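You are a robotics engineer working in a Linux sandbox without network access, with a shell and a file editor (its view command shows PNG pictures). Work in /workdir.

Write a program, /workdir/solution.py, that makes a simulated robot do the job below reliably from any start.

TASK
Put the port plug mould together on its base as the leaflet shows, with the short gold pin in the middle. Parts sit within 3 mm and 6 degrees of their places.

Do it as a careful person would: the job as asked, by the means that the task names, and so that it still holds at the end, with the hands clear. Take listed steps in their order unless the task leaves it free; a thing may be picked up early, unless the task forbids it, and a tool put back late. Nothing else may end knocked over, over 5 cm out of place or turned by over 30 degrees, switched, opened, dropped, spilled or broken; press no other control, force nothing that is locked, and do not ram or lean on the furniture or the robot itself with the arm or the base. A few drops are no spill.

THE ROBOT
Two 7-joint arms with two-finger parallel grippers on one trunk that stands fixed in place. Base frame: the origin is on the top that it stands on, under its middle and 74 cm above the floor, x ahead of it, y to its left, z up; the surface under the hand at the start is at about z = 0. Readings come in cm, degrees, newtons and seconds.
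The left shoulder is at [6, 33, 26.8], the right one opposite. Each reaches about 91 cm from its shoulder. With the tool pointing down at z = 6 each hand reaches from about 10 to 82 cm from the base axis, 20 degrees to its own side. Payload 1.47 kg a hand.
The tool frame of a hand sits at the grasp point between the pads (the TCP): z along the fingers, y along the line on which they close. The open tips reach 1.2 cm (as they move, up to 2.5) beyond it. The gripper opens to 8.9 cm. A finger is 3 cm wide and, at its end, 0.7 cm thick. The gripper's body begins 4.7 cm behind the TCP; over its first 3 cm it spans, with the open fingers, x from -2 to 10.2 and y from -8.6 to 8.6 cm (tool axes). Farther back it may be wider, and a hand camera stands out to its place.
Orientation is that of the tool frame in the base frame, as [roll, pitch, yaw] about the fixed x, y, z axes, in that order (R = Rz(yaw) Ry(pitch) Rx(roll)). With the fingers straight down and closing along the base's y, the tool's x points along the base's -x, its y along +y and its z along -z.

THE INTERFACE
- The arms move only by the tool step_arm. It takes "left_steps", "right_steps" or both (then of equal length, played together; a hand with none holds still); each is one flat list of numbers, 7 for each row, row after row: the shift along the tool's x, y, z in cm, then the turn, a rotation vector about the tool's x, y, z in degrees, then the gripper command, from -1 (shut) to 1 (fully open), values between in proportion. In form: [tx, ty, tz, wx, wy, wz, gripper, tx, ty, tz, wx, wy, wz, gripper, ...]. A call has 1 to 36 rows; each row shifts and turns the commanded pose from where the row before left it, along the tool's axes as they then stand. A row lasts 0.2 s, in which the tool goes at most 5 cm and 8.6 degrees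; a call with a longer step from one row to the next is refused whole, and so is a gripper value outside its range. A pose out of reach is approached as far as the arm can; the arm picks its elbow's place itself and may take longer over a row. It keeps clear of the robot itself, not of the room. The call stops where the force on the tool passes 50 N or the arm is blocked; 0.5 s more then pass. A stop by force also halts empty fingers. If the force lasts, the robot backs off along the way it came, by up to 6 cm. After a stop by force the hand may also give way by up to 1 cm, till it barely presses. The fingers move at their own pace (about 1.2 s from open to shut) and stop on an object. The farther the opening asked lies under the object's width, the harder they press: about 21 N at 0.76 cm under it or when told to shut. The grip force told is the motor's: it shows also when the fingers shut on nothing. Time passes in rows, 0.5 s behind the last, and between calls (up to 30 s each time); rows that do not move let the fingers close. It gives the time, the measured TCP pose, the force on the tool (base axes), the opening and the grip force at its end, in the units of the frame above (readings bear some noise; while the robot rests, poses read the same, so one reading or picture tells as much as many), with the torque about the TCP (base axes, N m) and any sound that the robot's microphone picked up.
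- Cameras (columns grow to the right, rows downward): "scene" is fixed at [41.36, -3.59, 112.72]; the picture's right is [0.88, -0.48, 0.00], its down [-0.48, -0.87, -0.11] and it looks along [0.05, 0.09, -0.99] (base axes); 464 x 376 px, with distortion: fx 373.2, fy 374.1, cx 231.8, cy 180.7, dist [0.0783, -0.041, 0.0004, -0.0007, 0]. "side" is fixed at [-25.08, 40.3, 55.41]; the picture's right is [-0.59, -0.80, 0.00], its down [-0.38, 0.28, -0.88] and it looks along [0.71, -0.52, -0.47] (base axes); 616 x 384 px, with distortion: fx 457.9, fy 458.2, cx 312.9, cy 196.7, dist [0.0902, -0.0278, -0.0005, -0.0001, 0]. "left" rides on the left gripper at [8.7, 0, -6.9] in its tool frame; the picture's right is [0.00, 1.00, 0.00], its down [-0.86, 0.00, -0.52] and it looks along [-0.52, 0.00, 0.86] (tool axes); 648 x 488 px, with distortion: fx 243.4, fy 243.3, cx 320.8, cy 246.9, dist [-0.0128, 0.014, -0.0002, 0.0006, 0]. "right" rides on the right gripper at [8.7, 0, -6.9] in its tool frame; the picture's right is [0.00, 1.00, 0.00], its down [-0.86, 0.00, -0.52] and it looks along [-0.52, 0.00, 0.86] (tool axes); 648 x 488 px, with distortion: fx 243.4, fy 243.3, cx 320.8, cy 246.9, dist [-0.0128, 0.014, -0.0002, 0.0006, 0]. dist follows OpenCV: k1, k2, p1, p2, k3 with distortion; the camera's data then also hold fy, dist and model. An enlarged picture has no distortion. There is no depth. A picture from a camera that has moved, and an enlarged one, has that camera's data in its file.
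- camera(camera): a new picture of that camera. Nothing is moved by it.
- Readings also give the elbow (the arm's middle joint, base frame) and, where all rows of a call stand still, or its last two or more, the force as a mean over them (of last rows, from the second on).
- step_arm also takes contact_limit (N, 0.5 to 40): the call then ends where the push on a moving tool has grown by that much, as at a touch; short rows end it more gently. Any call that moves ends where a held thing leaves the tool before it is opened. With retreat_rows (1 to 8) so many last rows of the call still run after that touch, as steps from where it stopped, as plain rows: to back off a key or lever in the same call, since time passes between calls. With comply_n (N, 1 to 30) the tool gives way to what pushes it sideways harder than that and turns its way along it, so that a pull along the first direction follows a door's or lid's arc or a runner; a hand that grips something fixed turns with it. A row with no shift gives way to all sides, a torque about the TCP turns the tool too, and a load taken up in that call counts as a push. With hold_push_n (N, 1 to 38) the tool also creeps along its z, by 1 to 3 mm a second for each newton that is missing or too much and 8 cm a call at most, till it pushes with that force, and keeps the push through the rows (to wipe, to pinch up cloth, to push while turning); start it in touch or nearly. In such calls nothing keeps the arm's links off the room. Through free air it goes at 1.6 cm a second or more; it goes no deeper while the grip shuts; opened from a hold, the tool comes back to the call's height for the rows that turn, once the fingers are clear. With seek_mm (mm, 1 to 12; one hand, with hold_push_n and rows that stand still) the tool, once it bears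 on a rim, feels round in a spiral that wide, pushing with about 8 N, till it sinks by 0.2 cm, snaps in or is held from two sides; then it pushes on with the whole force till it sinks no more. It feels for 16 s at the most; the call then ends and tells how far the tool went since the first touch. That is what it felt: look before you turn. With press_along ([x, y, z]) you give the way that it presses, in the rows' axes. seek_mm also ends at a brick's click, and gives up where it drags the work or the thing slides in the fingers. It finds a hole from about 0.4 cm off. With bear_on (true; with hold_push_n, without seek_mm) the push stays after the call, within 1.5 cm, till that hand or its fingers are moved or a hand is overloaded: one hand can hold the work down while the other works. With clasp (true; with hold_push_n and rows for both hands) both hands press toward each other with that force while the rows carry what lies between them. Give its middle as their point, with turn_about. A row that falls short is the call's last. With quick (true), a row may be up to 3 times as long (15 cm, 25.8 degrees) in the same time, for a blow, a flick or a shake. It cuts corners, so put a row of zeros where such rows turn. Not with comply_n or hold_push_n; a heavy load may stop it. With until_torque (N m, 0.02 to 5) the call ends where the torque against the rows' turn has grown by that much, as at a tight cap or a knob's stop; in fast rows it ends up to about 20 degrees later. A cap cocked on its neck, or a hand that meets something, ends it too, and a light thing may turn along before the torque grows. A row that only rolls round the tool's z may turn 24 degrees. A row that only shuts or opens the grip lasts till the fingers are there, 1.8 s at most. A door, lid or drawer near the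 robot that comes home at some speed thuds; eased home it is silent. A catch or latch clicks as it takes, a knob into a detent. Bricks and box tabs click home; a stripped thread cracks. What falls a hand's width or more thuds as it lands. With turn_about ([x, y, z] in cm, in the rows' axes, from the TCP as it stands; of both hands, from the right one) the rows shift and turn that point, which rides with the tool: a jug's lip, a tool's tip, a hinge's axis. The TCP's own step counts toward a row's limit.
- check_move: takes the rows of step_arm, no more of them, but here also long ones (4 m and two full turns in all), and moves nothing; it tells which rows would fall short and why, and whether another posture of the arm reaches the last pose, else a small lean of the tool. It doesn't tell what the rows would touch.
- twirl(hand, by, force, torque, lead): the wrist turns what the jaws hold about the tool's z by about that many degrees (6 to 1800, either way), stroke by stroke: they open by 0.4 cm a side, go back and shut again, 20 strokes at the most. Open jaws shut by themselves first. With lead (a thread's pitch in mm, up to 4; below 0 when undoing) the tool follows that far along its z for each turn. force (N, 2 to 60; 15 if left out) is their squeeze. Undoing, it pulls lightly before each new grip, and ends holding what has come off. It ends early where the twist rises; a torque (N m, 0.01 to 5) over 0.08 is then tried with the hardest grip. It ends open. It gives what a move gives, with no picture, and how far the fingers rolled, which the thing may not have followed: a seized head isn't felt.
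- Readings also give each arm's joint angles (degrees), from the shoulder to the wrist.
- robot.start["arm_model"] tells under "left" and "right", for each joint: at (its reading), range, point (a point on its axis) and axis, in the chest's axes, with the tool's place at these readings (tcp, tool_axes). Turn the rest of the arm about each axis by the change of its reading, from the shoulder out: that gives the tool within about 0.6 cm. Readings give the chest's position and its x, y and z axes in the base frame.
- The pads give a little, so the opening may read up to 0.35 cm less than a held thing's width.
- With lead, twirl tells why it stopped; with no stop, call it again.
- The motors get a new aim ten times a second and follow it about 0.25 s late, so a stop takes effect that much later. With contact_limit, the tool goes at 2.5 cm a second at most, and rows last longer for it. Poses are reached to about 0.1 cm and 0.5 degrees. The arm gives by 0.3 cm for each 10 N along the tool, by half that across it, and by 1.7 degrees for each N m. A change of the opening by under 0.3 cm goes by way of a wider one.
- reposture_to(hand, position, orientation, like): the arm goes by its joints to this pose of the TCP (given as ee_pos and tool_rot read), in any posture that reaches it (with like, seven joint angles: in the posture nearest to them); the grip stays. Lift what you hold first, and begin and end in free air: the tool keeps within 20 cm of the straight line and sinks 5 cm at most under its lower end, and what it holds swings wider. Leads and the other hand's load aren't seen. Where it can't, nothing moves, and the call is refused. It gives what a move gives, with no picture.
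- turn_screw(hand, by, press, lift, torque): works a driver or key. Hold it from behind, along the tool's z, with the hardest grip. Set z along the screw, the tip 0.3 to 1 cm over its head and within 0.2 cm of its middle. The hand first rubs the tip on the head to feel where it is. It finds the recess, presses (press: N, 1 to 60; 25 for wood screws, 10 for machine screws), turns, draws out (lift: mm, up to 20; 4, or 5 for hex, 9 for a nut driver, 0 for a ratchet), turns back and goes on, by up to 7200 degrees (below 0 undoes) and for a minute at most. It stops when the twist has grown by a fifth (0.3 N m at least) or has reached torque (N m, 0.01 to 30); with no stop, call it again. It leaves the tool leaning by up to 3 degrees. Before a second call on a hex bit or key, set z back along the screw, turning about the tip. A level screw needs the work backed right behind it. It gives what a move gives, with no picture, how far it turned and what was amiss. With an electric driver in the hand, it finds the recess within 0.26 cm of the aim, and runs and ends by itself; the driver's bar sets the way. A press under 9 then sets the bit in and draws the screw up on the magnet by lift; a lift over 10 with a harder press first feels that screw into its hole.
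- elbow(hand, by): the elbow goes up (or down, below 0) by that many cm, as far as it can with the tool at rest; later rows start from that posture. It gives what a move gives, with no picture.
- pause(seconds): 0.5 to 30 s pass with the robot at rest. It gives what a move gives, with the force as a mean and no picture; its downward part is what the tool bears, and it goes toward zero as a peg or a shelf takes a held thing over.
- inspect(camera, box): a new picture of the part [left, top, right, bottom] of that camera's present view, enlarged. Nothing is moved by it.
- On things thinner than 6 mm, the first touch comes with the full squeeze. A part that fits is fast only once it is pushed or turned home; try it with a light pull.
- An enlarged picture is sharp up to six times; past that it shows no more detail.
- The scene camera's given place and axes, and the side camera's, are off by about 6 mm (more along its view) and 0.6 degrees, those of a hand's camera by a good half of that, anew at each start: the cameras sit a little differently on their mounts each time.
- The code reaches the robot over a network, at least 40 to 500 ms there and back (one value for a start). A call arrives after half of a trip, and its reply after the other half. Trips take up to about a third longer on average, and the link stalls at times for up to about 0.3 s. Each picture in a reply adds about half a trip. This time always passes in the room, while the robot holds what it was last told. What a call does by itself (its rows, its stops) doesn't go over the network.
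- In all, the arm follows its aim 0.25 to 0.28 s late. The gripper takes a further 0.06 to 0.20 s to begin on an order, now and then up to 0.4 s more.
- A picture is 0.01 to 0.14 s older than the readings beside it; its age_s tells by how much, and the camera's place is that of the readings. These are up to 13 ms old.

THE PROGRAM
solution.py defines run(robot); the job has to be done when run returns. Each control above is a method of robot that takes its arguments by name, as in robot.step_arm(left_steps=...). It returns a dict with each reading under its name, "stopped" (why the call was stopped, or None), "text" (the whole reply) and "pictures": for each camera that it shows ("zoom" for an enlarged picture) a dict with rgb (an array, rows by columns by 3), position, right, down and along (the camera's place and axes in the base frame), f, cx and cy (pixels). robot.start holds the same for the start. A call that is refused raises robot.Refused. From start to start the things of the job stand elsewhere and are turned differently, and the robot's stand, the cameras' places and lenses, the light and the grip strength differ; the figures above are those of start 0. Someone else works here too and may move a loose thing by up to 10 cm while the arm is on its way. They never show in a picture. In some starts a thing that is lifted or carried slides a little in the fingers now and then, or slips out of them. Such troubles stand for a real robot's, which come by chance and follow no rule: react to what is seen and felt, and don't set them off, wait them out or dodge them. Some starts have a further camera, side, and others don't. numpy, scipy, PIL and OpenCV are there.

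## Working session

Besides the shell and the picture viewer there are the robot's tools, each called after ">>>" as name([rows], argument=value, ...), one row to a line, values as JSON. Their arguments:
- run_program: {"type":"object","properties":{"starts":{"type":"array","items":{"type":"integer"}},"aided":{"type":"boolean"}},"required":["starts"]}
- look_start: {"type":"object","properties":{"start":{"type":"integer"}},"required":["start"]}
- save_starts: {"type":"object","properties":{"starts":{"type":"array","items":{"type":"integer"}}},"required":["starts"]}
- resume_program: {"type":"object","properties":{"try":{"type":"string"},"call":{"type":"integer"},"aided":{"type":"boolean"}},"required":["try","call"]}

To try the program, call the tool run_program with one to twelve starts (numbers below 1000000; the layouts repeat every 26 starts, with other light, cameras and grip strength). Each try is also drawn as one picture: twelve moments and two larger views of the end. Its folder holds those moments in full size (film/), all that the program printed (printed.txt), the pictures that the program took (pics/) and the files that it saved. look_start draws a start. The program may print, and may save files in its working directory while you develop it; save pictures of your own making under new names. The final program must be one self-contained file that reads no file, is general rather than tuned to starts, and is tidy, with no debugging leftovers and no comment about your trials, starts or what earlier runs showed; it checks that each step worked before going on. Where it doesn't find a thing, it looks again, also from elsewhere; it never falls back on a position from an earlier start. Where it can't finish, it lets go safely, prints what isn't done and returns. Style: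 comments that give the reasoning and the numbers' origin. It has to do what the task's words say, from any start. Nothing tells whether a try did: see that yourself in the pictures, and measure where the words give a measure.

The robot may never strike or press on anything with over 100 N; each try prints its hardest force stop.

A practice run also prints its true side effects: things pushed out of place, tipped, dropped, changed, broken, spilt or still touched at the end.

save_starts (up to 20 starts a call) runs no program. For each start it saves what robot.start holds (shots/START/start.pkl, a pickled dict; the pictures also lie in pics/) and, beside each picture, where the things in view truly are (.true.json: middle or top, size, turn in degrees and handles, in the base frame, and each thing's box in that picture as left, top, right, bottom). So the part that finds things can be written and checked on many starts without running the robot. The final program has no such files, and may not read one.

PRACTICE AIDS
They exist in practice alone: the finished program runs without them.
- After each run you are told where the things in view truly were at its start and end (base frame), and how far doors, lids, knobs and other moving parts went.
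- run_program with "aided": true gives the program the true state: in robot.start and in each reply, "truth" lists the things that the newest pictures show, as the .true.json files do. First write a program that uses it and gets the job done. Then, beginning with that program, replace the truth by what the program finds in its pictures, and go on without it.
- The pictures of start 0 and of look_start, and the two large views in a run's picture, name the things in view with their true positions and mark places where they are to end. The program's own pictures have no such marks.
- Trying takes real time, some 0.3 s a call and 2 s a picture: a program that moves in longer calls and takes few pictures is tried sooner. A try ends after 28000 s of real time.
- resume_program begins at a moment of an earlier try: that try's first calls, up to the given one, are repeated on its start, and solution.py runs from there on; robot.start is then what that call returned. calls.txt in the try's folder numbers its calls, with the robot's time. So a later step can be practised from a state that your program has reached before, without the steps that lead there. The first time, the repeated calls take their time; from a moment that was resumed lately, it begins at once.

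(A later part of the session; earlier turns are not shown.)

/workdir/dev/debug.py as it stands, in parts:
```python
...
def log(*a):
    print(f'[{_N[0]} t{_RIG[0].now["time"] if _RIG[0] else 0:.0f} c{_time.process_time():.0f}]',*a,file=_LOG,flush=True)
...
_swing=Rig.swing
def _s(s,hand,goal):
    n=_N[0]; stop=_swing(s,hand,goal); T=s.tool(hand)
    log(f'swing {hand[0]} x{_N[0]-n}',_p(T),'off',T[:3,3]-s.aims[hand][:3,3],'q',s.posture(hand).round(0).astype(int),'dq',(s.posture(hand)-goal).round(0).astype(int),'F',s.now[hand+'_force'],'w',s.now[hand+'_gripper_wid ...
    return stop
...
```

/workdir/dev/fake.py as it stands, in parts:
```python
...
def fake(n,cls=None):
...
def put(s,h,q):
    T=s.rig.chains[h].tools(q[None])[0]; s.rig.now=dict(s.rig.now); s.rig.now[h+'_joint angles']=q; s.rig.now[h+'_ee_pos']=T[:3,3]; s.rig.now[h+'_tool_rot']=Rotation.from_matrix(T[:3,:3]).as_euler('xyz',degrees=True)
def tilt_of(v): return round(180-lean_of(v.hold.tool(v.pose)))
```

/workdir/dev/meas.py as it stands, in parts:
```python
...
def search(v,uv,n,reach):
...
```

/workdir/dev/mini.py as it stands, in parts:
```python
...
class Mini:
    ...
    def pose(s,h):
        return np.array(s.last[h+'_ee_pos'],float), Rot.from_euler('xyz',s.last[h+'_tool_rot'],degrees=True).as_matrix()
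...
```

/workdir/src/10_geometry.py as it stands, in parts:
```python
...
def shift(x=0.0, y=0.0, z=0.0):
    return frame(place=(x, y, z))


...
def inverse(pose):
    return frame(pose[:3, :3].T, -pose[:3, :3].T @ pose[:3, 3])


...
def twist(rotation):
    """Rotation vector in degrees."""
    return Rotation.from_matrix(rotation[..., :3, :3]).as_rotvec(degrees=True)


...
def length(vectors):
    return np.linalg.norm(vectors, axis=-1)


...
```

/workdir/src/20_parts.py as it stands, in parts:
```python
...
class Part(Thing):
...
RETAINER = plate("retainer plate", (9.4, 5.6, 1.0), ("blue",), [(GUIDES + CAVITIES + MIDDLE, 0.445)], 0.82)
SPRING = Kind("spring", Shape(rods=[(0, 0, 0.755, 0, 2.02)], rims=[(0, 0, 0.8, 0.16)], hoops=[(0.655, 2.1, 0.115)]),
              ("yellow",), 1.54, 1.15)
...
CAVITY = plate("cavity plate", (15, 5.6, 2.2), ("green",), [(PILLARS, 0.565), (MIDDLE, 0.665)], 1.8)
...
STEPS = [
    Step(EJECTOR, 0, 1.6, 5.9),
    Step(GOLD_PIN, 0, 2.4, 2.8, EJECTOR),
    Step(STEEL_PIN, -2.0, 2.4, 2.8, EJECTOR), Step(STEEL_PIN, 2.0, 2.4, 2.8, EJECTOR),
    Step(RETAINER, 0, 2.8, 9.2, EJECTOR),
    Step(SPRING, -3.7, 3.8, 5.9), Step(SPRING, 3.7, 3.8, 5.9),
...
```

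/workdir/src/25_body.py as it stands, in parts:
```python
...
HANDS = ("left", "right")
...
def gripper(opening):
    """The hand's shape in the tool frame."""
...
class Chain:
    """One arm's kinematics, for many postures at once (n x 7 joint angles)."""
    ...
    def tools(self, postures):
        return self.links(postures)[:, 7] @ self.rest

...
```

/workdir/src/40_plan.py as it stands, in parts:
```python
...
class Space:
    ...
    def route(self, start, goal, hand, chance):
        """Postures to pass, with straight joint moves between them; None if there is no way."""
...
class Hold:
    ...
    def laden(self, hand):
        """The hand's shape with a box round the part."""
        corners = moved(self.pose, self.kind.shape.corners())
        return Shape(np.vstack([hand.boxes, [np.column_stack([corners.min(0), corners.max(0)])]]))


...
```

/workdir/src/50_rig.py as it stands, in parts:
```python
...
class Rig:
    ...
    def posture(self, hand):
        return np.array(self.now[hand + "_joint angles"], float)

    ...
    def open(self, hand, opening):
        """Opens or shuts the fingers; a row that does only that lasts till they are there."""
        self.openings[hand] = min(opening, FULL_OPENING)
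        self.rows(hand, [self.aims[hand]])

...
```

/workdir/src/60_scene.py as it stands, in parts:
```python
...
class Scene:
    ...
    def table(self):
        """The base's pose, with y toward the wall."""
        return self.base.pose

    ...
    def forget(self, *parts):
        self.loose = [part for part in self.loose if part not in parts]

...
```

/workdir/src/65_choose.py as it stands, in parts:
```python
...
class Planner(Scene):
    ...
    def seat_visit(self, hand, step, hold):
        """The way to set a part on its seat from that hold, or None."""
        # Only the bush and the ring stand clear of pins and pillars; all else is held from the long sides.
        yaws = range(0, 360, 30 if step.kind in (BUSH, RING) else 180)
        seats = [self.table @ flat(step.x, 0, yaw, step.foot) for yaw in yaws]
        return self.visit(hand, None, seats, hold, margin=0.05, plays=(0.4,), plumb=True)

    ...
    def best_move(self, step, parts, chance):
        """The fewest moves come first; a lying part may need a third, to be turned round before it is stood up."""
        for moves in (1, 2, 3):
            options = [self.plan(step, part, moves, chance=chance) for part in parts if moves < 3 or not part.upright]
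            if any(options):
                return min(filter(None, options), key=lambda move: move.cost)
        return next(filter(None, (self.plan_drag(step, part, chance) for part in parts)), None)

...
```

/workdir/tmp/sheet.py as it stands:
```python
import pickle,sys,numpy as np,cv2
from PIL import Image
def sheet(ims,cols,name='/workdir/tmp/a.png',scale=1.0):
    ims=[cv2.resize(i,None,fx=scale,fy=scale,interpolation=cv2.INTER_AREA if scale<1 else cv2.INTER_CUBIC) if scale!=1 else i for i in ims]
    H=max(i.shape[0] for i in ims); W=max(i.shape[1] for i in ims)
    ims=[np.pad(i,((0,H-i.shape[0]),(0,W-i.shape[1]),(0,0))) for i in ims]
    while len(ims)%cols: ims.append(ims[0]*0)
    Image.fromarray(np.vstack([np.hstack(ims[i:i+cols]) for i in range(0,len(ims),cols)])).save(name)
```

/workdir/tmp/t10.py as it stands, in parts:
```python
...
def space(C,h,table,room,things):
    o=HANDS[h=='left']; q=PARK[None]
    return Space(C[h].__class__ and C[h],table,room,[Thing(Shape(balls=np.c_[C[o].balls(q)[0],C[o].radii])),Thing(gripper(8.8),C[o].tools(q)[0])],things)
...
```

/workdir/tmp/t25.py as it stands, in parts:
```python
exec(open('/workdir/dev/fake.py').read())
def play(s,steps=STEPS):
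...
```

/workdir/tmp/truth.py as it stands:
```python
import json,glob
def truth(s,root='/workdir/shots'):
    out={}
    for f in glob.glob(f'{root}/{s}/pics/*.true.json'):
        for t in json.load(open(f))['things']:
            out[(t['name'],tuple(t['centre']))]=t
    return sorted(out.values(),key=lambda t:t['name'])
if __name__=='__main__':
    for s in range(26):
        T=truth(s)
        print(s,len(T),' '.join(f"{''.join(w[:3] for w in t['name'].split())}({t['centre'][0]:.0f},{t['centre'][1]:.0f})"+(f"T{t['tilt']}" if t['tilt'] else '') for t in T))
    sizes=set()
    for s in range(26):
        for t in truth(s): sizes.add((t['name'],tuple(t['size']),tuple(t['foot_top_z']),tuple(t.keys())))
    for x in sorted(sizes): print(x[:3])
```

```bash
cd /workdir; for r in 011_start0 014_start10; do echo "== $r"; grep -v "\] fit " runs/$r/log.txt | grep -B3 -A3 "REFUSED" | cut -c1-260; done; ls runs/015_start28; grep -v "\] fit " runs/015_start28/log.txt | tail -12 | cut -c1-250;  grep -v "\] fit " runs/015_start36/log.txt | tail -12 | cut -c1-250
```

```text
== 011_start0
[15 t20 c4] rows l n1  (54.46,7.85,25.82 yaw53.1 lean0.1) off [ 0.   -0.02 -0.05] [ 0.08 -0.06 -0.08] F [0.5, -0.7, -0.2] w 2.98 q [27 14  0 95  0 71 81] 
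[16 t22 c4] swing l x1 (13.01,-5.01,22.26 yaw-23.8 lean20.0) off [ 0.15  0.02 -0.03] q [ 68  -5   3 123  15  76  42] dq [-3  0  3  0  0  0 -1] F [0.6, -0.8, -0.5] w 2.98 
[17 t22 c4] mastpic left 90 -20
[18 t22 c5] REFUSED reposture_to it found no way there; nothing moved
[18 t22 c5] swing l x1 (13.01,-5.01,22.26 yaw-23.8 lean20.0) off [ 0.15  0.02 -0.03] q [ 68  -5   3 123  15  76  42] dq [-24  99  -8 -41  24  47  52] F [0.6, -0.8, -0.5] w 2.98 it found no way there; nothing moved
[18 t22 c5] SETBACK it found no way there; nothing moved
[19 t27 c5] swing l x1 (3.60,6.33,25.75 yaw66.3 lean0.2) off [-0.03 -0.03 -0.03] q [ 70 -45  19 147  14  77 147] dq [ 2  0 -1  0 -1  0  1] F [0.3, -0.2, -0.6] w 2.98 
== 014_start10
[72 t99 c11] rows r n5  (77.98,-22.13,4.69 yaw130.7 lean15.0) off [ 0.02  0.08 -0.02] [-0.   -0.03 -0.03] F [0.7, 0.7, -0.8] w 5.59 q [  12   61   -1   57  -15   56 -111] 
[73 t102 c11] rows r n8  (77.95,-22.21,17.30 yaw130.7 lean15.0) off [-0.01 -0.    0.11] [-0.   -0.03 -0.03] F [1.0, -0.4, -1.9] w 5.59 q [  12   55    0   47  -14   72 -115] 
[74 t102 c11] hold [ 0.02 -0.02  0.  ] [ 0.01  0.01 -0.04] 1.00 
[75 t102 c11] REFUSED reposture_to it found no way there; nothing moved
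[75 t102 c11] swing r x1 (77.95,-22.21,17.30 yaw130.7 lean15.0) off [-0.01 -0.    0.11] q [  12   55    0   47  -14   72 -115] dq [ 11  26  -1  31  -8  20 -59] F [1.0, -0.4, -1.9] w 5.59 it found no way there; nothing moved
[75 t102 c11] SETBACK it found no way there; nothing moved
[77 t104 c11] REFUSED reposture_to it found no way there; nothing moved
[77 t104 c11] swing r x1 (77.95,-22.23,17.27 yaw130.7 lean15.0) off [-0.01 -0.02  0.08] q [  12   55    0   47  -14   72 -114] dq [ -23   25  -13  -21  -14  -10 -115] F [-0.9, 0.1, -2.0] w 5.59 it found no way there; nothing moved
[77 t104 c11] SETBACK it found no way there; nothing moved
[79 t106 c11] REFUSED reposture_to it found no way there; nothing moved
[79 t106 c11] swing r x1 (77.95,-22.23,17.27 yaw130.7 lean15.0) off [-0.01 -0.02  0.08] q [  12   55    0   47  -14   72 -114] dq [  -9   33   26   -8  -34  -17 -178] F [0.1, 0.3, -0.6] w 5.59 it found no way there; nothing moved
[79 t106 c11] SETBACK it found no way there; nothing moved
[81 t111 c12] swing r x1 (57.40,5.78,16.80 yaw85.0 lean9.4) off [ 0.02  0.02 -0.01] q [ 39  46   0  58  -6  83 -45] dq [ 0  0  0 -1  0  0  0] F [-0.5, -0.8, -1.8] w 5.59 
calls.txt
film.png
fits
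log.txt
printed.txt
solution.py
[372 t416 c36] === MOVE spring right (83.29,-8.56,-0.00 yaw-0.0 lean0.0) tool (82.15,-9.70,3.17 yaw-135.0 lean32.0) seat
[373 t418 c36] swing l x1 (45.24,22.54,59.17 yaw-14.8 lean10.2) off [-0.01  0.05  0.05] q [ 22   0  -7  55   0 115   0] dq [ 7  0 -7  0  0  0  0] F [-0.2, 1.0, 0.0] w 2.36 
[374 t420 c36] rows r n1  (45.27,-22.46,59.15 yaw14.8 lean9.9) off [0.02 0.02 0.04] [-0.02  0.09 -0.2 ] F [0.2, -0.3, 0.5] w 3.09 q [ 15   0   0  54   0 115   0] 
[375 t424 c36] swing r x1 (82.14,-9.68,17.68 yaw-135.0 lean32.1) off [-0.01  0.02  0.01] q [ 17  54  -6  55  30  46 133] dq [ 1  0 -2  0  3  1 -1] F [-0.1, 0.4, 0.9] w 3.09 
[379 t431 c37] rows r n8 {'contact_limit': 4} (82.08,-9.82,6.07 yaw-134.9 lean32.1) off [ 0.02 -0.06  0.06] [0.19 0.05 0.21] F [0.0, 0.4, 0.3] w 3.09 q [ 16  63  -3  58  33  35 127] 
[382 t434 c37] rows r n5 {'contact_limit': 4} (82.20,-9.67,3.19 yaw-134.9 lean32.1) off [ 0.03 -0.    0.02] [0.19 0.05 0.21] F [0.2, -0.3, 0.0] w 3.09 q [ 16  66  -2  56  33  33 126] 
[385 t437 c37] rows r n1  (82.21,-9.68,3.21 yaw-134.9 lean32.1) off [ 0.04 -0.01  0.04] [ 0.09 -0.02  0.11] F [0.9, 0.2, 0.1] w 1.55 q [ 16  66  -2  56  33  33 126] 
[385 t437 c37] gripped spring 1.55 26.8 [0.03 0.   0.04]
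[386 t439 c37] rows r n6  (82.21,-9.69,6.02 yaw-134.8 lean32.1) off [ 0.04 -0.02  0.01] [ 0.09 -0.02  0.21] F [0.6, -0.1, 0.5] w 1.55 q [ 16  63  -3  58  33  35 127] 
[387 t442 c37] rows r n8  (82.26,-9.64,17.67 yaw-134.9 lean32.1) off [ 0.09  0.03 -0.  ] [ 0.09 -0.02  0.11] F [-0.1, -0.2, -0.3] w 1.55 q [ 17  54  -6  54  30  46 133] 
[389 t443 c37] hold [-0.02 -0.01 -0.01] [-0.   -0.25  0.01] 0.89 
[390 t443 c37] REFUSED reposture_to it found no way there; nothing moved
[218 t304 c19] seated ejector pin [-0.   -0.03  0.  ] 0.8787878787878788 66 0.7222222
[218 t304 c20] === MOVE retainer plate left (81.83,7.09,-0.01 yaw159.1 lean0.0) tool (81.80,7.10,2.88 yaw-20.9 lean30.0) put
[219 t307 c20] rows l n1  (47.53,0.64,21.97 yaw0.1 lean0.2) off [ 0.03  0.08 -0.02] [0.1 0.  0. ] F [0.6, 0.5, -0.5] w 7.16 q [ 36  11   2 105   0  64  38] 
[220 t310 c20] swing l x1 (81.77,7.05,17.50 yaw-20.9 lean29.8) off [-0.02 -0.05  0.12] q [19 53 -1 58  2 39 -4] dq [0 0 0 0 0 1 0] F [0.5, -0.1, 0.0] w 7.16 
[224 t319 c20] rows l n9 {'contact_limit': 4} (81.87,7.07,4.79 yaw-20.9 lean29.8) off [0.   0.02 0.05] [ 0.07  0.19 -0.02] F [-0.4, 0.1, 0.0] w 7.16 q [19 64  0 60  2 26 -4] 
[227 t322 c20] rows l n1 {'contact_limit': 4} (81.81,7.10,2.86 yaw-20.9 lean29.8) off [-0.01  0.04 -0.01] [ 0.07  0.19 -0.03] F [-0.1, -0.7, 0.2] w 7.16 q [19 66  0 60  2 25 -4] 
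[230 t326 c21] rows l n1  (81.79,7.11,2.83 yaw-20.9 lean29.8) off [-0.03  0.04 -0.04] [-0.02  0.18 -0.07] F [1.2, 0.8, -0.7] w 5.57 q [19 66  0 60  2 25 -4] 
[230 t326 c21] gripped retainer plate 5.57 23.8 [ 0.07  0.   -0.02]
[231 t328 c21] rows l n4  (81.75,7.09,4.62 yaw-20.9 lean29.7) off [-0.07  0.02 -0.07] [ 0.09  0.24 -0.02] F [-0.6, 0.1, -0.6] w 5.57 q [19 64  0 61  2 26 -4] 
[232 t331 c21] rows l n9  (81.72,7.06,17.27 yaw-20.9 lean29.9) off [-0.1  -0.01 -0.1 ] [-0.06  0.09 -0.07] F [-0.6, 0.5, -0.8] w 5.57 q [19 53  0 59  2 38 -3] 
[234 t332 c21] hold [-0.    0.02  0.01] [ 0.01  0.34 -0.01] 0.96 
[236 t335 c21] REFUSED reposture_to it found no way there; nothing moved
```

```bash
cd /workdir; export OMP_NUM_THREADS=1; cat > tmp/t40.py <<'E'
exec(open('/workdir/dev/fake.py').read())
def case(n,kind,at,hand,q,upto):
    s=fake(n); step=STEPS[upto]
    for st in STEPS[:upto]:
        c=[p for p in s.loose if p.kind is st.kind and length(p.pose[:2,3]-at)>1]
        s.forget(c[0]); s.placed.append(Part(st.kind,s.table@shift(st.x,0,st.foot),st.foot))
    part=min([p for p in s.loose if p.kind is kind],key=lambda p:length(p.pose[:2,3]-at))
    for p in [p for p in s.loose if p.kind is kind and p is not part]: pass
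    s.hand=hand
    m=s.best_move(step,[part],None); print(n,m.up.hand,tilt_of(m.up),m.up.posture.round(0),'put' if m.down else 'seat')
    put(s,hand,np.array(q,float)); s.forget(part)
    down=m.down or s.seat_visit(hand,step,m.up.hold)
    print(' goal',down.posture.round(0),s.rig.chains[hand].tools(down.posture[None])[0,:3,3])
    r=s.space(hand).route(np.array(q,float),down.posture,m.up.hold.laden(gripper(m.up.hold.width)),s.chance)
    a=np.array(q,float)
    for v in r:
        P=s.rig.chains[hand].tools(np.linspace(a,v,9))[:,:3,3]; print('  via',v.round(0)); print(P.round(0).T); a=v
    print(s.rig.chains[hand].range.T)
case(2,SPRING,(83.3,-8.6),'right',[17,54,-6,54,30,46,133],6)
case(3,CAVITY,(78.8,17.4),'left',[18,51,1,57,-32,62,-103],12)
case(10,RETAINER,(81.8,7.1),'left',[19,53,0,59,2,38,-3],4)
E
python3 tmp/t40.py
```

```text
2 right 32 [ 14.  56.  -3.  52.  29.  50. 129.] seat
 goal [  32.    9.    7.  123.  -45.   29. -105.] [52.508 -0.42  17.672]
  via [  32.    9.    7.  123.  -45.   29. -105.]
[[82. 80. 77. 73. 70. 66. 62. 57. 53.]
 [-9. -8. -7. -6. -5. -3. -2. -1. -0.]
 [19. 19. 19. 19. 19. 19. 18. 18. 18.]]
[[-175. -116. -175.   -3. -175.  -95. -175.]
 [ 175.  118.  175.  181.  175.  178.  175.]]
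3 left 45 [ 17.  59.  -6.  52.  28.  27. -30.] seat
 goal [ 43.   1.   1. 132. -71.  31. 103.] [48.394  0.581 19.589]
  via [ 43.   1.   1. 132. -71.  31. 103.]
[[79. 77. 74. 71. 68. 64. 59. 54. 48.]
 [19. 15. 13. 10.  7.  5.  3.  1.  1.]
 [17. 19. 20. 21. 22. 22. 22. 21. 20.]]
[[-175. -116. -175.   -3. -175.  -95. -175.]
 [ 175.  118.  175.  181.  175.  178.  175.]]
10 left 30 [19. 53. -0. 59.  2. 39. -4.] put
 goal [ 30. -27. -16. 164. -19.  13.  11.] [43.178 20.759 17.378]
  via [ 30. -27. -16. 164. -19.  13.  11.]
[[82. 79. 76. 72. 67. 62. 56. 50. 43.]
 [ 7.  8. 11. 13. 16. 18. 20. 21. 21.]
 [17. 20. 22. 23. 24. 24. 22. 20. 17.]]
[[-175. -116. -175.   -3. -175.  -95. -175.]
 [ 175.  118.  175.  181.  175.  178.  175.]]
```

```bash
cd /workdir; cat dev/build.py dev/exp6.py; sed -n 68,84p runs/014_start10/calls.txt; grep -v "\] fit " runs/015_start30/log.txt | grep -n -A3 -B8 "no way to take" | cut -c1-220 | head -70
```

```text
import glob,sys
src=''.join(open(f).read() for f in sorted(glob.glob('/workdir/src/[0-9]*.py')))
for t in sys.argv[1:]: src+='\n\n'+open(f'/workdir/dev/{t}.py').read()
compile(src,'s','exec'); open('/workdir/solution.py','w').write(src); print(len(src.splitlines()),'lines')
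# ---- experiment: ways to get past a chamfer ----
if _os.getcwd().split('start')[-1] in ('16','20','10'):
    _ph=Handler.push_home; _done=set()
    def push_home(s,step,end):
        rig,hand=s.rig,s.hand; depth=step.entry-step.foot
        if step.kind not in _done and step.kind not in (STEEL_PIN,COVER):
            _done.add(step.kind); tare=rig.felt(hand); R=s.table[:3,:3]
            variants='ac' if step.kind in (RETAINER,) else 'abc' if step.kind in (EJECTOR,GOLD_PIN,SPACER) else 'a'
            for v in variants:
                for off in ((0,0),(0.13,0),(0,-0.13),(-0.13,0.13)):
                    aim=shift(*(R@(*off,0)))@end
                    rig.line(hand,shift(z=depth+0.3)@aim); rig.sample(hand)
                    before=R.T@(rig.tool(hand)-end)[:3,3]; t0=rig.now['time']; low=max(depth-0.8,-0.25); mid=None
                    try:
                        if v=='a': stop=rig.line(hand,shift(z=low)@aim,pace=0.15,comply_n=1.5,contact_limit=8)
                        elif v=='b': stop=rig.rows(hand,[rig.aims[hand]]*6,comply_n=2,hold_push_n=5,press_along=(-rig.aims[hand][2,:3]).tolist())
                        else:
                            rig.rows(hand,[shift(z=depth+z)@aim for z in (0.1,-0.1,-0.3,-0.3,-0.3,-0.3)],contact_limit=14)
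                            mid=(R.T@(rig.tool(hand)-end)[:3,3]-(0,0,depth),R.T@(np.array(rig.now[hand+'_force'])-tare))
                            stop=rig.line(hand,shift(z=low)@aim,pace=0.15,contact_limit=10)
                    except rig.robot.Refused as e: continue
                    T=rig.tool(hand); t1=rig.now['time']; txt=rig.now['text']
                    log('TRIAL',step.kind.name,v,off,'before',before[:2],'after',R.T@(T-end)[:3,3]-(0,0,depth),'rot',R.T@twist(T@inverse(end)),'F',R.T@(rig.felt(hand)-tare),f'dt{t1-t0:.1f}',mid or '',(stop or '')[:60])
                    if off==(0.13,0): log('TEXT',txt.replace('\n',' | '))
                    rig.line(hand,shift(z=depth+0.4-(T-end)[2,3])@rig.aims[hand],pace=0.5); rig.sample(hand)
                s.see_held()
            rig.line(hand,shift(z=depth+0.3)@end); rig.sample(hand)
        _ph(s,step,end)
    Handler.push_home=push_home
68 92.1 s inspect
69 94.1 s step_arm
70 94.5 s inspect
71 97.0 s step_arm
72 99.0 s step_arm
73 101.6 s step_arm
74 102.1 s inspect
75 104.4 s pause
76 106.3 s pause
77 108.2 s pause
78 111.0 s reposture_to
79 112.9 s reposture_to
80 113.2 s inspect
81 114.0 s camera
82 114.8 s inspect
83 115.6 s inspect
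84 122.0 s step_arm
294-[561 t962 c108] rows r n4 {'contact_limit': 7} (40.52,-0.52,13.30 yaw-0.1 lean0.7) off [ 0.04 -0.05  0.02] [ 0.25 -0.37 -0.02] F [1.9, -0.4, -3.7] w 5.57 q [ 48   7  -4 125   1  47  43] 
295-[562 t964 c108] lowered core plate (0.05,-0.04,10.72 yaw180.0 lean0.4) off [ 0.04 -0.05] left 4.52 of 5.0 False [ 2.5  0.7 -0.6]
296-[563 t966 c108] rows r n10 {'contact_limit': 12} (40.64,-0.45,8.74 yaw-0.1 lean0.5) off [0.08 0.06 0.21] [-0.05 -0.27 -0.02] F [1.4, 0.6, 1.0] w 5.57 q [ 42  13   1 127  -1  40  44] 
297-[564 t968 c108] lowered core plate (0.16,-0.01,6.16 yaw180.0 lean0.3) off [ 0.15 -0.01] left -0.04 of 5.0 False [1.6 0.8 7.9]
298-[565 t970 c108] rows r n1  (40.55,-0.55,8.73 yaw-0.1 lean0.4) off [-0.01 -0.04  0.2 ] [ 0.05 -0.17 -0.02] F [0.2, -0.3, -0.3] w 6.42 q [ 42  12   1 127  -1  40  44] 
299-[566 t972 c108] rows r n6  (40.55,-0.67,11.32 yaw-0.1 lean0.5) off [-0.01 -0.16  0.12] [ 0.05 -0.27 -0.02] F [-0.9, 0.2, 0.2] w 6.42 q [ 42   9   1 126  -1  44  44] 
300-[567 t975 c108] rows r n6  (40.55,-0.71,17.00 yaw-0.1 lean0.4) off [ 0.   -0.16  0.  ] [-0. -0.  0.] F [0.0, 0.6, 0.2] w 6.42 q [ 42   4   2 122   0  53  43] 
301-[569 t976 c109] seated core plate [ 0.08 -0.05 -0.01] 0.8482142857142857 224 0.965368
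302:[569 t976 c124] SETBACK no way to take up the core insert
303:[570 t994 c140] SETBACK no way to take up the core insert
304:[571 t1012 c155] SETBACK no way to take up the core insert
305:[572 t1028 c171] SETBACK no way to take up the core insert
306:[573 t1045 c186] SETBACK no way to take up the core insert
307:[574 t1062 c201] SETBACK no way to take up the core insert
308-[577 t1083 c201] swing r x1 (45.36,-22.40,59.02 yaw14.8 lean9.8) off [ 0.1   0.08 -0.07] q [ 24   0  -9  55   0 115   0] dq [ 9  0 -9  0  0  0  0] F [-0.9, 0.3, 0.1] w 6.42 
```

```bash
cd /workdir; export OMP_NUM_THREADS=1; sed -i 's/^def _s(s,hand,goal):/def _s(s,hand,goal,*a):/; s/stop=_swing(s,hand,goal); T=s.tool(hand)/stop=_swing(s,hand,goal,*a); T=s.tool(hand)/; s/log(.REFUSED.,name,e); raise/log("REFUSED",name,e,np.round(k.get("like",0))); raise/' dev/debug.py
cat > dev/exp7.py <<'E'
# ---- experiment: what reposture_to refuses ----
def run(robot):
    st=_pickle.load(open('/workdir/shots/10/start.pkl','rb'))
    print([k for k in robot.start])
    C=Chain(st,'right'); now=robot.pause(seconds=0.5); q0=np.array(now['right_joint angles']); print(q0,now['left_joint angles'],now['right_gripper_width'])
    def go(q,like=True):
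        T=C.tools(np.array([q],float))[0]
        try:
            r=robot.reposture_to(hand='right',position=T[:3,3].tolist(),orientation=Rotation.from_matrix(T[:3,:3]).as_euler('xyz',degrees=True).tolist(),**({'like':[float(x) for x in q]} if like else {}))
            print('  OK ',np.round(q),T[:3,3],'->',np.round(r['right_joint angles']),r['time'],r['stopped']); return True
        except robot.Refused as e: print('  REF',np.round(q),T[:3,3],e); return False
    goals=[[35,30,13,68,0,82,1],[21,22,-26,55,20,89,64],[21,22,-26,55,20,89,-114],[12,55,0,47,-14,72,64],[32,9,7,123,-45,29,105],[32,9,7,123,-45,29,-105],[30,-27,-16,164,-19,13,11],[30,-27,-16,164,-19,13,-114]]
    for g in goals:
        g=np.array(g,float); print('goal',g)
        for share in (1,0.6,0.3):
            if go(q0+share*(g-q0)):
                if not go(q0):
                    for sh in (0.75,0.5,0.25,0): go(q0+sh*share*(g-q0))
                break
    # open the fingers?  no: keep the load
E
python3 dev/build.py debug exp7
```

```text
2102 lines
```

>>> resume_program(try="014_start10", call=73)

```text
start 10: the program ran to its end; ended at 153 s after 21 calls; force stops 0; side effects: none; picture: runs/016_start10/film.png
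truly, at the start (base frame, cm): ejector plate middle [78.1, -22.2, 0.6], turned -49.0 degrees; retainer plate middle [81.9, 7.1, 0.5], turned 159.0 degrees; core plate middle [51.4, -9.5, 0.9], turned 11.0 degrees; cavity plate middle [76.2, 17.1, 1.1], turned 170.0 degrees; cover plate middle [71.1, -0.5, 0.6], turned -96.0 degrees; sprue puller middle [27.5, -11.5, 5.4], turned -180.0 degrees; spacer block middle [55.7, 21.4, 2.3], turned -150.0 degrees; ejector pin middle [32.0, -11.5, 6.0], turned -180.0 degrees; return spring middle [52.1, 13.5, 1.2], turned -48.0 degrees; core insert middle [19.2, 9.8, 1.0], turned -38.0 degrees; spacer block middle [22.0, -1.1, 2.3], turned -135.0 degrees; ejector pin middle [23.0, -11.5, 6.0], turned -180.0 degrees; return spring middle [23.6, 7.8, 1.2], turned 12.0 degrees; core insert middle [36.0, 5.1, 1.0], turned 9.0 degrees; sprue bush middle [31.2, 14.9, 2.3], turned -167.0 degrees; locating ring middle [38.8, -13.8, 0.6], turned -67.0 degrees
truly, at the end (base frame, cm): ejector plate middle [79.1, -22.6, 0.6], turned -100.0 degrees; retainer plate middle [81.9, 7.1, 0.5], turned 159.0 degrees; core plate middle [51.4, -9.5, 0.9], turned 11.0 degrees; cavity plate middle [76.2, 17.1, 1.1], turned 170.0 degrees; cover plate middle [71.1, -0.5, 0.6], turned -96.0 degrees; sprue puller middle [27.5, -11.5, 5.4], turned -180.0 degrees; spacer block middle [55.7, 21.4, 2.3], turned -150.0 degrees; ejector pin middle [32.0, -11.5, 6.0], turned -180.0 degrees; return spring middle [52.1, 13.5, 1.2], turned -48.0 degrees; core insert middle [19.2, 9.8, 1.0], turned -38.0 degrees; spacer block middle [22.0, -1.1, 2.3], turned -135.0 degrees; ejector pin middle [23.0, -11.5, 6.0], turned -180.0 degrees; return spring middle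 [23.6, 7.8, 1.2], turned 12.0 degrees; core insert middle [36.0, 5.1, 1.0], turned 9.0 degrees; sprue bush middle [31.2, 14.9, 2.3], turned -167.0 degrees; locating ring middle [38.8, -13.8, 0.6], turned -67.0 degrees
 it found no way there; nothing moved
  OK  [ 14.  45.  -6.  49.  -5.  77. -61.] [ 75.74 -22.78  26.39] -> [ 13.  45.  -3.  49.  -8.  78. -60.] 109.7 None
  OK  [  12.   55.    2.   47.  -16.   72. -114.] [ 78.05 -22.15  17.28] -> [  11.   55.    4.   46.  -17.   72. -114.] 111.9 None
goal [  21.   22.  -26.   55.   20.   89. -114.]
  OK  [  21.   22.  -26.   55.   20.   89. -114.] [ 66.34 -24.6   47.06] -> [  20.   22.  -24.   55.   19.   89. -114.] 113.8 None
  OK  [  12.   55.    2.   47.  -16.   72. -114.] [ 78.05 -22.15  17.28] -> [  11.   55.    3.   46.  -16.   72. -114.] 115.6 None
goal [ 12.  55.   0.  47. -14.  72.  64.]
  REF [ 12.  55.   0.  47. -14.  72.  64.] [ 77.89 -22.92  16.63] it found no way there; nothing moved
  OK  [ 12.  55.   1.  47. -15.  72.  -7.] [ 77.95 -22.61  16.89] -> [ 12.  55.   0.  46. -14.  72.  -7.] 119.3 None
  OK  [  12.   55.    2.   47.  -16.   72. -114.] [ 78.05 -22.15  17.28] -> [  10.   57.    5.   42.  -18.   75. -109.] 122.6 stopped (right hand): the held thing left the tool; the commanded pose is now the measured one
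goal [ 32.   9.   7. 123. -45.  29. 105.]
  OK  [ 32.   9.   7. 123. -45.  29. 105.] [52.36 -0.18 18.06] -> [ 34.   9.   5. 123. -45.  28. 105.] 127.9 None
  OK  [  12.   55.    2.   47.  -16.   72. -114.] [ 78.05 -22.15  17.28] -> [  10.   55.    5.   46.  -18.   73. -113.] 133.3 None
goal [  32.    9.    7.  123.  -45.   29. -105.]
  OK  [  32.    9.    7.  123.  -45.   29. -105.] [52.36 -0.17 18.06] -> [  27.    9.   12.  123.  -46.   30. -104.] 136.0 None
  OK  [  12.   55.    2.   47.  -16.   72. -114.] [ 78.05 -22.15  17.28] -> [  10.   55.    6.   47.  -19.   72. -113.] 138.7 None
goal [ 30. -27. -16. 164. -19.  13.  11.]
  OK  [ 30. -27. -16. 164. -19.  13.  11.] [ 43.18 -20.71  17.42] -> [ 28. -24. -14. 160. -18.  15.   6.] 142.1 stopped (right hand): the arm was blocked (forearm on something outside); the commanded pose is now the measured one
  OK  [  12.   55.    2.   47.  -16.   72. -114.] [ 78.05 -22.15  17.28] -> [  11.   55.    4.   46.  -17.   72. -113.] 145.6 None
goal [  30.  -27.  -16.  164.  -19.   13. -114.]
  OK  [  30.  -27.  -16.  164.  -19.   13. -114.] [ 43.18 -20.71  17.42] -> [  28.  -22.  -12.  158.  -19.   15. -112.] 149.8 stopped (right hand): the arm was blocked (forearm on something outside); the commanded pose is now the measured one
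  OK  [  12.   55.    2.   47.  -16.   72. -114.] [ 78.05 -22.15  17.28] -> [  11.   54.    3.   47.  -16.   72. -114.] 153.1 None
```

```bash
cd /workdir; head -20 runs/016_start10/printed.txt | cut -c1-400
```

```text
['stopped', 'text', 'time', 'left_ee_pos', 'left_tool_rot', 'left_force', 'left_torque', 'left_gripper_width', 'left_gripper_force', 'left_joint angles', 'left_elbow', 'right_ee_pos', 'right_tool_rot', 'right_force', 'right_torque', 'right_gripper_width', 'right_gripper_force', 'right_joint angles', 'right_elbow', "right joints allow a turn about the tool's z of", 'chest position', 'chest axes', '
[  11.5   54.7    2.3   46.7  -15.8   71.9 -113.9] [15.2, 0.3, -0.3, 54.7, 0.2, 115.2, 0.1] 5.62
goal [35. 30. 13. 68.  0. 82.  1.]
  REF [35. 30. 13. 68.  0. 82.  1.] [48.81 11.55 28.46] it found no way there; nothing moved
  OK  [ 26.  40.   9.  59.  -6.  78. -45.] [63.52  0.77 23.99] -> [ 26.  40.   8.  60.  -6.  78. -46.] 104.2 None
  OK  [  12.   55.    2.   47.  -16.   72. -114.] [ 78.05 -22.15  17.28] -> [  11.   55.    3.   46.  -17.   73. -114.] 106.7 None
goal [ 21.  22. -26.  55.  20.  89.  64.]
  REF [ 21.  22. -26.  55.  20.  89.  64.] [ 66.34 -24.6   47.06] it found no way there; nothing moved
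  REF [ 17.  35. -15.  52.   6.  82.  -7.] [ 72.38 -23.44  35.4 ] it found no way there; nothing moved
  OK  [ 14.  45.  -6.  49.  -5.  77. -61.] [ 75.74 -22.78  26.39] -> [ 13.  45.  -3.  49.  -8.  78. -60.] 109.7 None
  OK  [  12.   55.    2.   47.  -16.   72. -114.] [ 78.05 -22.15  17.28] -> [  11.   55.    4.   46.  -17.   72. -114.] 111.9 None
goal [  21.   22.  -26.   55.   20.   89. -114.]
  OK  [  21.   22.  -26.   55.   20.   89. -114.] [ 66.34 -24.6   47.06] -> [  20.   22.  -24.   55.   19.   89. -114.] 113.8 None
  OK  [  12.   55.    2.   47.  -16.   72. -114.] [ 78.05 -22.15  17.28] -> [  11.   55.    3.   46.  -16.   72. -114.] 115.6 None
goal [ 12.  55.   0.  47. -14.  72.  64.]
  REF [ 12.  55.   0.  47. -14.  72.  64.] [ 77.89 -22.92  16.63] it found no way there; nothing moved
  OK  [ 12.  55.   1.  47. -15.  72.  -7.] [ 77.95 -22.61  16.89] -> [ 12.  55.   0.  46. -14.  72.  -7.] 119.3 None
  OK  [  12.   55.    2.   47.  -16.   72. -114.] [ 78.05 -22.15  17.28] -> [  10.   57.    5.   42.  -18.   75. -109.] 122.6 stopped (right hand): the held thing left the tool; the commanded pose is now the measured one
goal [ 32.   9.   7. 123. -45.  29. 105.]
  OK  [ 32.   9.   7. 123. -45.  29. 105.] [52.36 -0.18 18.06] -> [ 34.   9.   5. 123. -45.  28. 105.] 127.9 None
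```

```bash
cd /workdir; export OMP_NUM_THREADS=1; cat > tmp/t41.py <<'E'
exec(open('/workdir/dev/lib.py').read())
import re
st=pickle.load(open('/workdir/shots/10/start.pkl','rb')); C={h[0]:Chain(st,h) for h in HANDS}
def feat(h,a,b):
    T=C[h].tools(np.linspace(a,b,21).astype(float)); up=T[:,:3,:3]@T[0,:3,:3].T@np.array([0,0,1.]); lean=np.degrees(np.arccos(up[:,2].clip(-1,1)))
    tool=np.degrees(np.arccos(-T[:,2,2].clip(-1,1)))
    return f'load lean max {lean.max():.0f} end {lean[-1]:.0f} | tool {tool[0]:.0f} {tool.max():.0f} {tool[-1]:.0f} | dq {np.round(np.array(b)-a).astype(int)} turn {length(twist(T[-1]@inverse(T[0]))):.0f}',lean.max(),lean[-1]
rows=[]
for f in glob.glob('/workdir/runs/01[45]*/log.txt'):
    q={}; held=False
    for l in open(f):
        if 'gripped' in l: held=l.split('gripped')[1].split()[0]
        m=re.search(r'(rows|swing) (\w) .* q \[([^\]]*)\]',l)
        if m:
            h=m[2]; new=np.array(m[3].split(),float); w=float(re.search(r' w (\S+)',l)[1])
            if 'seated' in l or (m[1]=='rows' and ' n1 ' in l and 'contact' not in l and held and last_w and w>last_w+0.5): held=False
            if m[1]=='swing' and held and h in q and ' x1 ' in l and 'nothing moved' not in l and abs(w-last_w)<0.3:
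                t,mx,e=feat(h,q[h],new); rows.append((mx,f.split('/')[3],held,t))
            q[h]=new; last_w=w
for r in sorted(rows)[-25:]: print(*r[1:])
print(len(rows)); print('big turn')
for r in sorted(rows,key=lambda r:int(r[3].split()[-1]))[-8:]: print(*r[1:])
q0=np.array([11.5,54.7,2.3,46.7,-15.8,71.9,-113.9])
print()
for tag,h,a,b in [('REF','r',q0,[35,30,13,68,0,82,1]),('ok','r',q0,[26,40,9,59,-6,78,-45]),('REF','r',q0,[21,22,-26,55,20,89,64]),('REF','r',q0,[17,35,-15,52,6,82,-7]),('ok','r',q0,[14,45,-6,49,-5,77,-61]),('ok','r',q0,[21,22,-26,55,20,89,-114]),('REF','r',q0,[12,55,0,47,-14,72,64]),('ok','r',q0,[12,55,1,47,-15,72,-7]),('ok','r',q0,[39,46,0,58,-6,83,-45]),('REF','r',[17,54,-6,54,30,46,133],[32,9,7,123,-45,29,-105])]:
    print(tag,feat(h,np.array(a),b)[0])
E
python3 tmp/t41.py
```

```text
015_start44 spacer load lean max 4 end 2 | tool 1 4 1 | dq [ -9  51  47 -11  44 -32  -6] turn 14
015_start36 ejector load lean max 5 end 5 | tool 11 15 15 | dq [0 5 0 0 0 0 1] turn 5
015_start29 spring load lean max 5 end 0 | tool 0 5 0 | dq [ 17  24 -53 -23 -12   3  45] turn 73
015_start50 spring load lean max 6 end 6 | tool 37 43 43 | dq [  3  -1 -33   4 -29   7   5] turn 14
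014_start10 ejector load lean max 6 end 6 | tool 15 15 9 | dq [27 -9  0 11  8 11 69] turn 45
014_start10 ejector load lean max 7 end 7 | tool 9 16 16 | dq [15 -4  0  7  5  6 39] turn 26
015_start50 spacer load lean max 10 end 10 | tool 0 10 10 | dq [ -1   0  -1  -4 -11   0 -16] turn 22
015_start50 spacer load lean max 10 end 10 | tool 10 10 0 | dq [ 0  0  2  4 12  0 16] turn 23
015_start46 spring load lean max 11 end 0 | tool 15 15 15 | dq [ -37   -7    0    9  -33  -12 -138] turn 120
015_start44 spacer load lean max 12 end 1 | tool 15 15 14 | dq [ 11  13 -41  -2 -59  -6 172] turn 166
015_start30 ejector load lean max 12 end 1 | tool 30 30 29 | dq [ 38  74 -43 -70 -23   4  21] turn 5
015_start44 spring load lean max 12 end 12 | tool 15 15 3 | dq [-36 -40   1  44 -13  -6   1] turn 32
015_start46 spacer load lean max 13 end 0 | tool 15 15 15 | dq [ -19  -31   -3   31  -34    2 -156] turn 151
015_start36 ejector load lean max 13 end 5 | tool 16 16 11 | dq [ 22 -33  -2  43  24   5 145] turn 130
014_start0 cover load lean max 25 end 25 | tool 52 52 30 | dq [ 27 -22   5  54 -21   1  31] turn 30
014_start0 cover load lean max 25 end 25 | tool 29 52 52 | dq [ -2 -18   3   0 -12  -3  29] turn 31
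015_start50 spring load lean max 25 end 25 | tool 32 37 37 | dq [-29 -24  15  17   6  -2  28] turn 51
015_start46 spacer load lean max 26 end 26 | tool 15 15 11 | dq [-29  -1 -27 -68 -17  56 -78] turn 40
015_start33 retainer load lean max 30 end 30 | tool 5 25 25 | dq [ 75 -29 -69  50   2 -58  54] turn 49
015_start50 spring load lean max 39 end 39 | tool 11 32 32 | dq [-46   2 -19  22  21   1  31] turn 110
015_start27 retainer load lean max 40 end 40 | tool 45 60 60 | dq [-18  -8  -8 -20  -4 -35  16] turn 73
015_start33 retainer load lean max 48 end 48 | tool 44 44 5 | dq [-14 -48 -18 -15  14 -28  50] turn 109
015_start50 spring load lean max 53 end 53 | tool 43 43 11 | dq [-27  31   9 -51  56  -7  39] turn 98
014_start9 ejector load lean max 83 end 83 | tool 31 103 103 | dq [ 34 -33 -57   7   6 -44  -5] turn 84
015_start35 ejector load lean max 85 end 85 | tool 29 102 102 | dq [ 35 -35 -58   8   8 -45  -7] turn 86
187
big turn
015_start46 spring load lean max 11 end 0 | tool 15 15 15 | dq [ -37   -7    0    9  -33  -12 -138] turn 120
015_start36 ejector load lean max 13 end 5 | tool 16 16 11 | dq [ 22 -33  -2  43  24   5 145] turn 130
015_start29 spring load lean max 2 end 2 | tool 0 2 2 | dq [  0  25 -14 -33   1  10 135] turn 149
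015_start46 spacer load lean max 13 end 0 | tool 15 15 15 | dq [ -19  -31   -3   31  -34    2 -156] turn 151
015_start42 spacer load lean max 4 end 1 | tool 0 4 1 | dq [-43  84  13 -80  13  -3 163] turn 157
015_start44 spacer load lean max 12 end 1 | tool 15 15 14 | dq [ 11  13 -41  -2 -59  -6 172] turn 166
015_start42 ejector load lean max 1 end 0 | tool 0 0 0 | dq [-14 -15  -3  14   0   1 164] turn 179
015_start50 spring load lean max 1 end 0 | tool 1 1 1 | dq [-11 -16  -1  17   0   1 168] turn 180

REF load lean max 18 end 17 | tool 15 15 6 | dq [ 24 -25  11  21  16  10 115] turn 88
ok load lean max 17 end 17 | tool 15 15 3 | dq [ 14 -15   7  12  10   6  69] turn 54
REF load lean max 28 end 23 | tool 15 19 19 | dq [ 10 -33 -28   8  36  17 178] turn 164
REF load lean max 27 end 27 | tool 15 15 12 | dq [  6 -20 -17   5  22  10 107] turn 120
ok load lean max 17 end 17 | tool 15 15 13 | dq [  2 -10  -8   2  11   5  53] turn 59
ok load lean max 25 end 25 | tool 15 19 19 | dq [ 10 -33 -28   8  36  17   0] turn 29
REF load lean max 30 end 30 | tool 15 15 15 | dq [  0   0  -2   0   2   0 178] turn 179
ok load lean max 23 end 23 | tool 15 15 15 | dq [  0   0  -1   0   1   0 107] turn 107
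ok load lean max 6 end 6 | tool 15 15 9 | dq [28 -9 -2 11 10 11 69] turn 46
REF load lean max 57 end 2 | tool 34 34 32 | dq [  15  -45   13   69  -75  -17 -238] turn 45
```

```bash
cd /workdir; export OMP_NUM_THREADS=1; cat > tmp/t42.py <<'E'
src=open('/workdir/tmp/t41.py').read()
src=src.replace("    return f'load lean","""    g=-T[:,2,:3]; s=np.linspace(0,1,21)[:,None]; lin=g[0]+(g[-1]-g[0])*s; lin/=length(lin)[:,None]
    dev=np.degrees(np.arccos((lin*g).sum(1).clip(-1,1))).max(); exc=length(np.diff(g,axis=0)).sum()*57.3-lean[-1]
    z=T[:,:3,2]; zl=z[0]+(z[-1]-z[0])*s; zl/=length(zl)[:,None]; zdev=np.degrees(np.arccos((zl*z).sum(1).clip(-1,1))).max()
    zang=np.degrees(np.arccos(z[0]@z[-1])); P=T[:,:3,3]; sink=min(P[0,2],P[-1,2])-P[:,2].min()
    return f'dev {dev:.0f} exc {exc:.0f} zdev {zdev:.0f} zang {zang:.0f} sink {sink:.1f} load lean""")
exec(src)
E
python3 tmp/t42.py | tail -42
```

```text
014_start10 ejector dev 3 exc 2 zdev 1 zang 11 sink 0.0 load lean max 6 end 6 | tool 15 15 9 | dq [27 -9  0 11  8 11 69] turn 45
014_start10 ejector dev 1 exc 0 zdev 1 zang 8 sink 0.0 load lean max 7 end 7 | tool 9 16 16 | dq [15 -4  0  7  5  6 39] turn 26
015_start50 spacer dev 1 exc 0 zdev 0 zang 10 sink 0.0 load lean max 10 end 10 | tool 0 10 10 | dq [ -1   0  -1  -4 -11   0 -16] turn 22
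015_start50 spacer dev 1 exc 0 zdev 0 zang 10 sink 0.0 load lean max 10 end 10 | tool 10 10 0 | dq [ 0  0  2  4 12  0 16] turn 23
015_start46 spring dev 11 exc 26 zdev 3 zang 26 sink 0.4 load lean max 11 end 0 | tool 15 15 15 | dq [ -37   -7    0    9  -33  -12 -138] turn 120
015_start44 spacer dev 11 exc 27 zdev 2 zang 29 sink 0.0 load lean max 12 end 1 | tool 15 15 14 | dq [ 11  13 -41  -2 -59  -6 172] turn 166
015_start30 ejector dev 12 exc 24 zdev 9 zang 1 sink 0.0 load lean max 12 end 1 | tool 30 30 29 | dq [ 38  74 -43 -70 -23   4  21] turn 5
015_start44 spring dev 0 exc 0 zdev 2 zang 13 sink 0.0 load lean max 12 end 12 | tool 15 15 3 | dq [-36 -40   1  44 -13  -6   1] turn 32
015_start46 spacer dev 13 exc 34 zdev 2 zang 29 sink 0.0 load lean max 13 end 0 | tool 15 15 15 | dq [ -19  -31   -3   31  -34    2 -156] turn 151
015_start36 ejector dev 11 exc 23 zdev 2 zang 25 sink 0.0 load lean max 13 end 5 | tool 16 16 11 | dq [ 22 -33  -2  43  24   5 145] turn 130
014_start0 cover dev 2 exc 1 zdev 3 zang 22 sink 0.0 load lean max 25 end 25 | tool 52 52 30 | dq [ 27 -22   5  54 -21   1  31] turn 30
014_start0 cover dev 2 exc 0 zdev 0 zang 23 sink 0.0 load lean max 25 end 25 | tool 29 52 52 | dq [ -2 -18   3   0 -12  -3  29] turn 31
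015_start50 spring dev 1 exc 0 zdev 2 zang 7 sink 0.0 load lean max 25 end 25 | tool 32 37 37 | dq [-29 -24  15  17   6  -2  28] turn 51
015_start46 spacer dev 10 exc 8 zdev 6 zang 25 sink 0.0 load lean max 26 end 26 | tool 15 15 11 | dq [-29  -1 -27 -68 -17  56 -78] turn 40
015_start33 retainer dev 14 exc 14 zdev 9 zang 29 sink 0.0 load lean max 30 end 30 | tool 5 25 25 | dq [ 75 -29 -69  50   2 -58  54] turn 49
015_start50 spring dev 6 exc 2 zdev 8 zang 22 sink 0.0 load lean max 39 end 39 | tool 11 32 32 | dq [-46   2 -19  22  21   1  31] turn 110
015_start27 retainer dev 7 exc 3 zdev 2 zang 71 sink 0.0 load lean max 40 end 40 | tool 45 60 60 | dq [-18  -8  -8 -20  -4 -35  16] turn 73
015_start33 retainer dev 16 exc 13 zdev 8 zang 40 sink 0.0 load lean max 48 end 48 | tool 44 44 5 | dq [-14 -48 -18 -15  14 -28  50] turn 109
015_start50 spring dev 12 exc 7 zdev 9 zang 47 sink 0.0 load lean max 53 end 53 | tool 43 43 11 | dq [-27  31   9 -51  56  -7  39] turn 98
014_start9 ejector dev 9 exc 2 zdev 7 zang 81 sink 0.0 load lean max 83 end 83 | tool 31 103 103 | dq [ 34 -33 -57   7   6 -44  -5] turn 84
015_start35 ejector dev 9 exc 2 zdev 8 zang 82 sink 0.0 load lean max 85 end 85 | tool 29 102 102 | dq [ 35 -35 -58   8   8 -45  -7] turn 86
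187
big turn
015_start46 spring dev 11 exc 26 zdev 3 zang 26 sink 0.4 load lean max 11 end 0 | tool 15 15 15 | dq [ -37   -7    0    9  -33  -12 -138] turn 120
015_start36 ejector dev 11 exc 23 zdev 2 zang 25 sink 0.0 load lean max 13 end 5 | tool 16 16 11 | dq [ 22 -33  -2  43  24   5 145] turn 130
015_start29 spring dev 3 exc 5 zdev 1 zang 2 sink 0.0 load lean max 2 end 2 | tool 0 2 2 | dq [  0  25 -14 -33   1  10 135] turn 149
015_start46 spacer dev 13 exc 34 zdev 2 zang 29 sink 0.0 load lean max 13 end 0 | tool 15 15 15 | dq [ -19  -31   -3   31  -34    2 -156] turn 151
015_start42 spacer dev 3 exc 9 zdev 4 zang 1 sink 0.0 load lean max 4 end 1 | tool 0 4 1 | dq [-43  84  13 -80  13  -3 163] turn 157
015_start44 spacer dev 11 exc 27 zdev 2 zang 29 sink 0.0 load lean max 12 end 1 | tool 15 15 14 | dq [ 11  13 -41  -2 -59  -6 172] turn 166
015_start42 ejector dev 0 exc 1 zdev 0 zang 0 sink 0.0 load lean max 1 end 0 | tool 0 0 0 | dq [-14 -15  -3  14   0   1 164] turn 179
015_start50 spring dev 1 exc 2 zdev 0 zang 2 sink 0.0 load lean max 1 end 0 | tool 1 1 1 | dq [-11 -16  -1  17   0   1 168] turn 180

REF dev 10 exc 13 zdev 3 zang 21 sink 0.0 load lean max 18 end 17 | tool 15 15 6 | dq [ 24 -25  11  21  16  10 115] turn 88
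ok dev 5 exc 3 zdev 1 zang 15 sink 0.0 load lean max 17 end 17 | tool 15 15 3 | dq [ 14 -15   7  12  10   6  69] turn 54
REF dev 25 exc 43 zdev 4 zang 22 sink 0.0 load lean max 28 end 23 | tool 15 19 19 | dq [ 10 -33 -28   8  36  17 178] turn 164
REF dev 10 exc 9 zdev 1 zang 10 sink 0.0 load lean max 27 end 27 | tool 15 15 12 | dq [  6 -20 -17   5  22  10 107] turn 120
ok dev 3 exc 1 zdev 0 zang 4 sink 0.0 load lean max 17 end 17 | tool 15 15 13 | dq [  2 -10  -8   2  11   5  53] turn 59
ok dev 3 exc 0 zdev 4 zang 22 sink 0.0 load lean max 25 end 25 | tool 15 19 19 | dq [ 10 -33 -28   8  36  17   0] turn 29
REF dev 14 exc 15 zdev 0 zang 1 sink 0.0 load lean max 30 end 30 | tool 15 15 15 | dq [  0   0  -2   0   2   0 178] turn 179
ok dev 6 exc 3 zdev 0 zang 1 sink 0.0 load lean max 23 end 23 | tool 15 15 15 | dq [  0   0  -1   0   1   0 107] turn 107
ok dev 3 exc 3 zdev 1 zang 12 sink 0.2 load lean max 6 end 6 | tool 15 15 9 | dq [28 -9 -2 11 10 11 69] turn 46
REF dev 56 exc 159 zdev 9 zang 24 sink 0.0 load lean max 57 end 2 | tool 34 34 32 | dq [  15  -45   13   69  -75  -17 -238] turn 45<string>:10: RuntimeWarning: invalid value encountered in arccos
```

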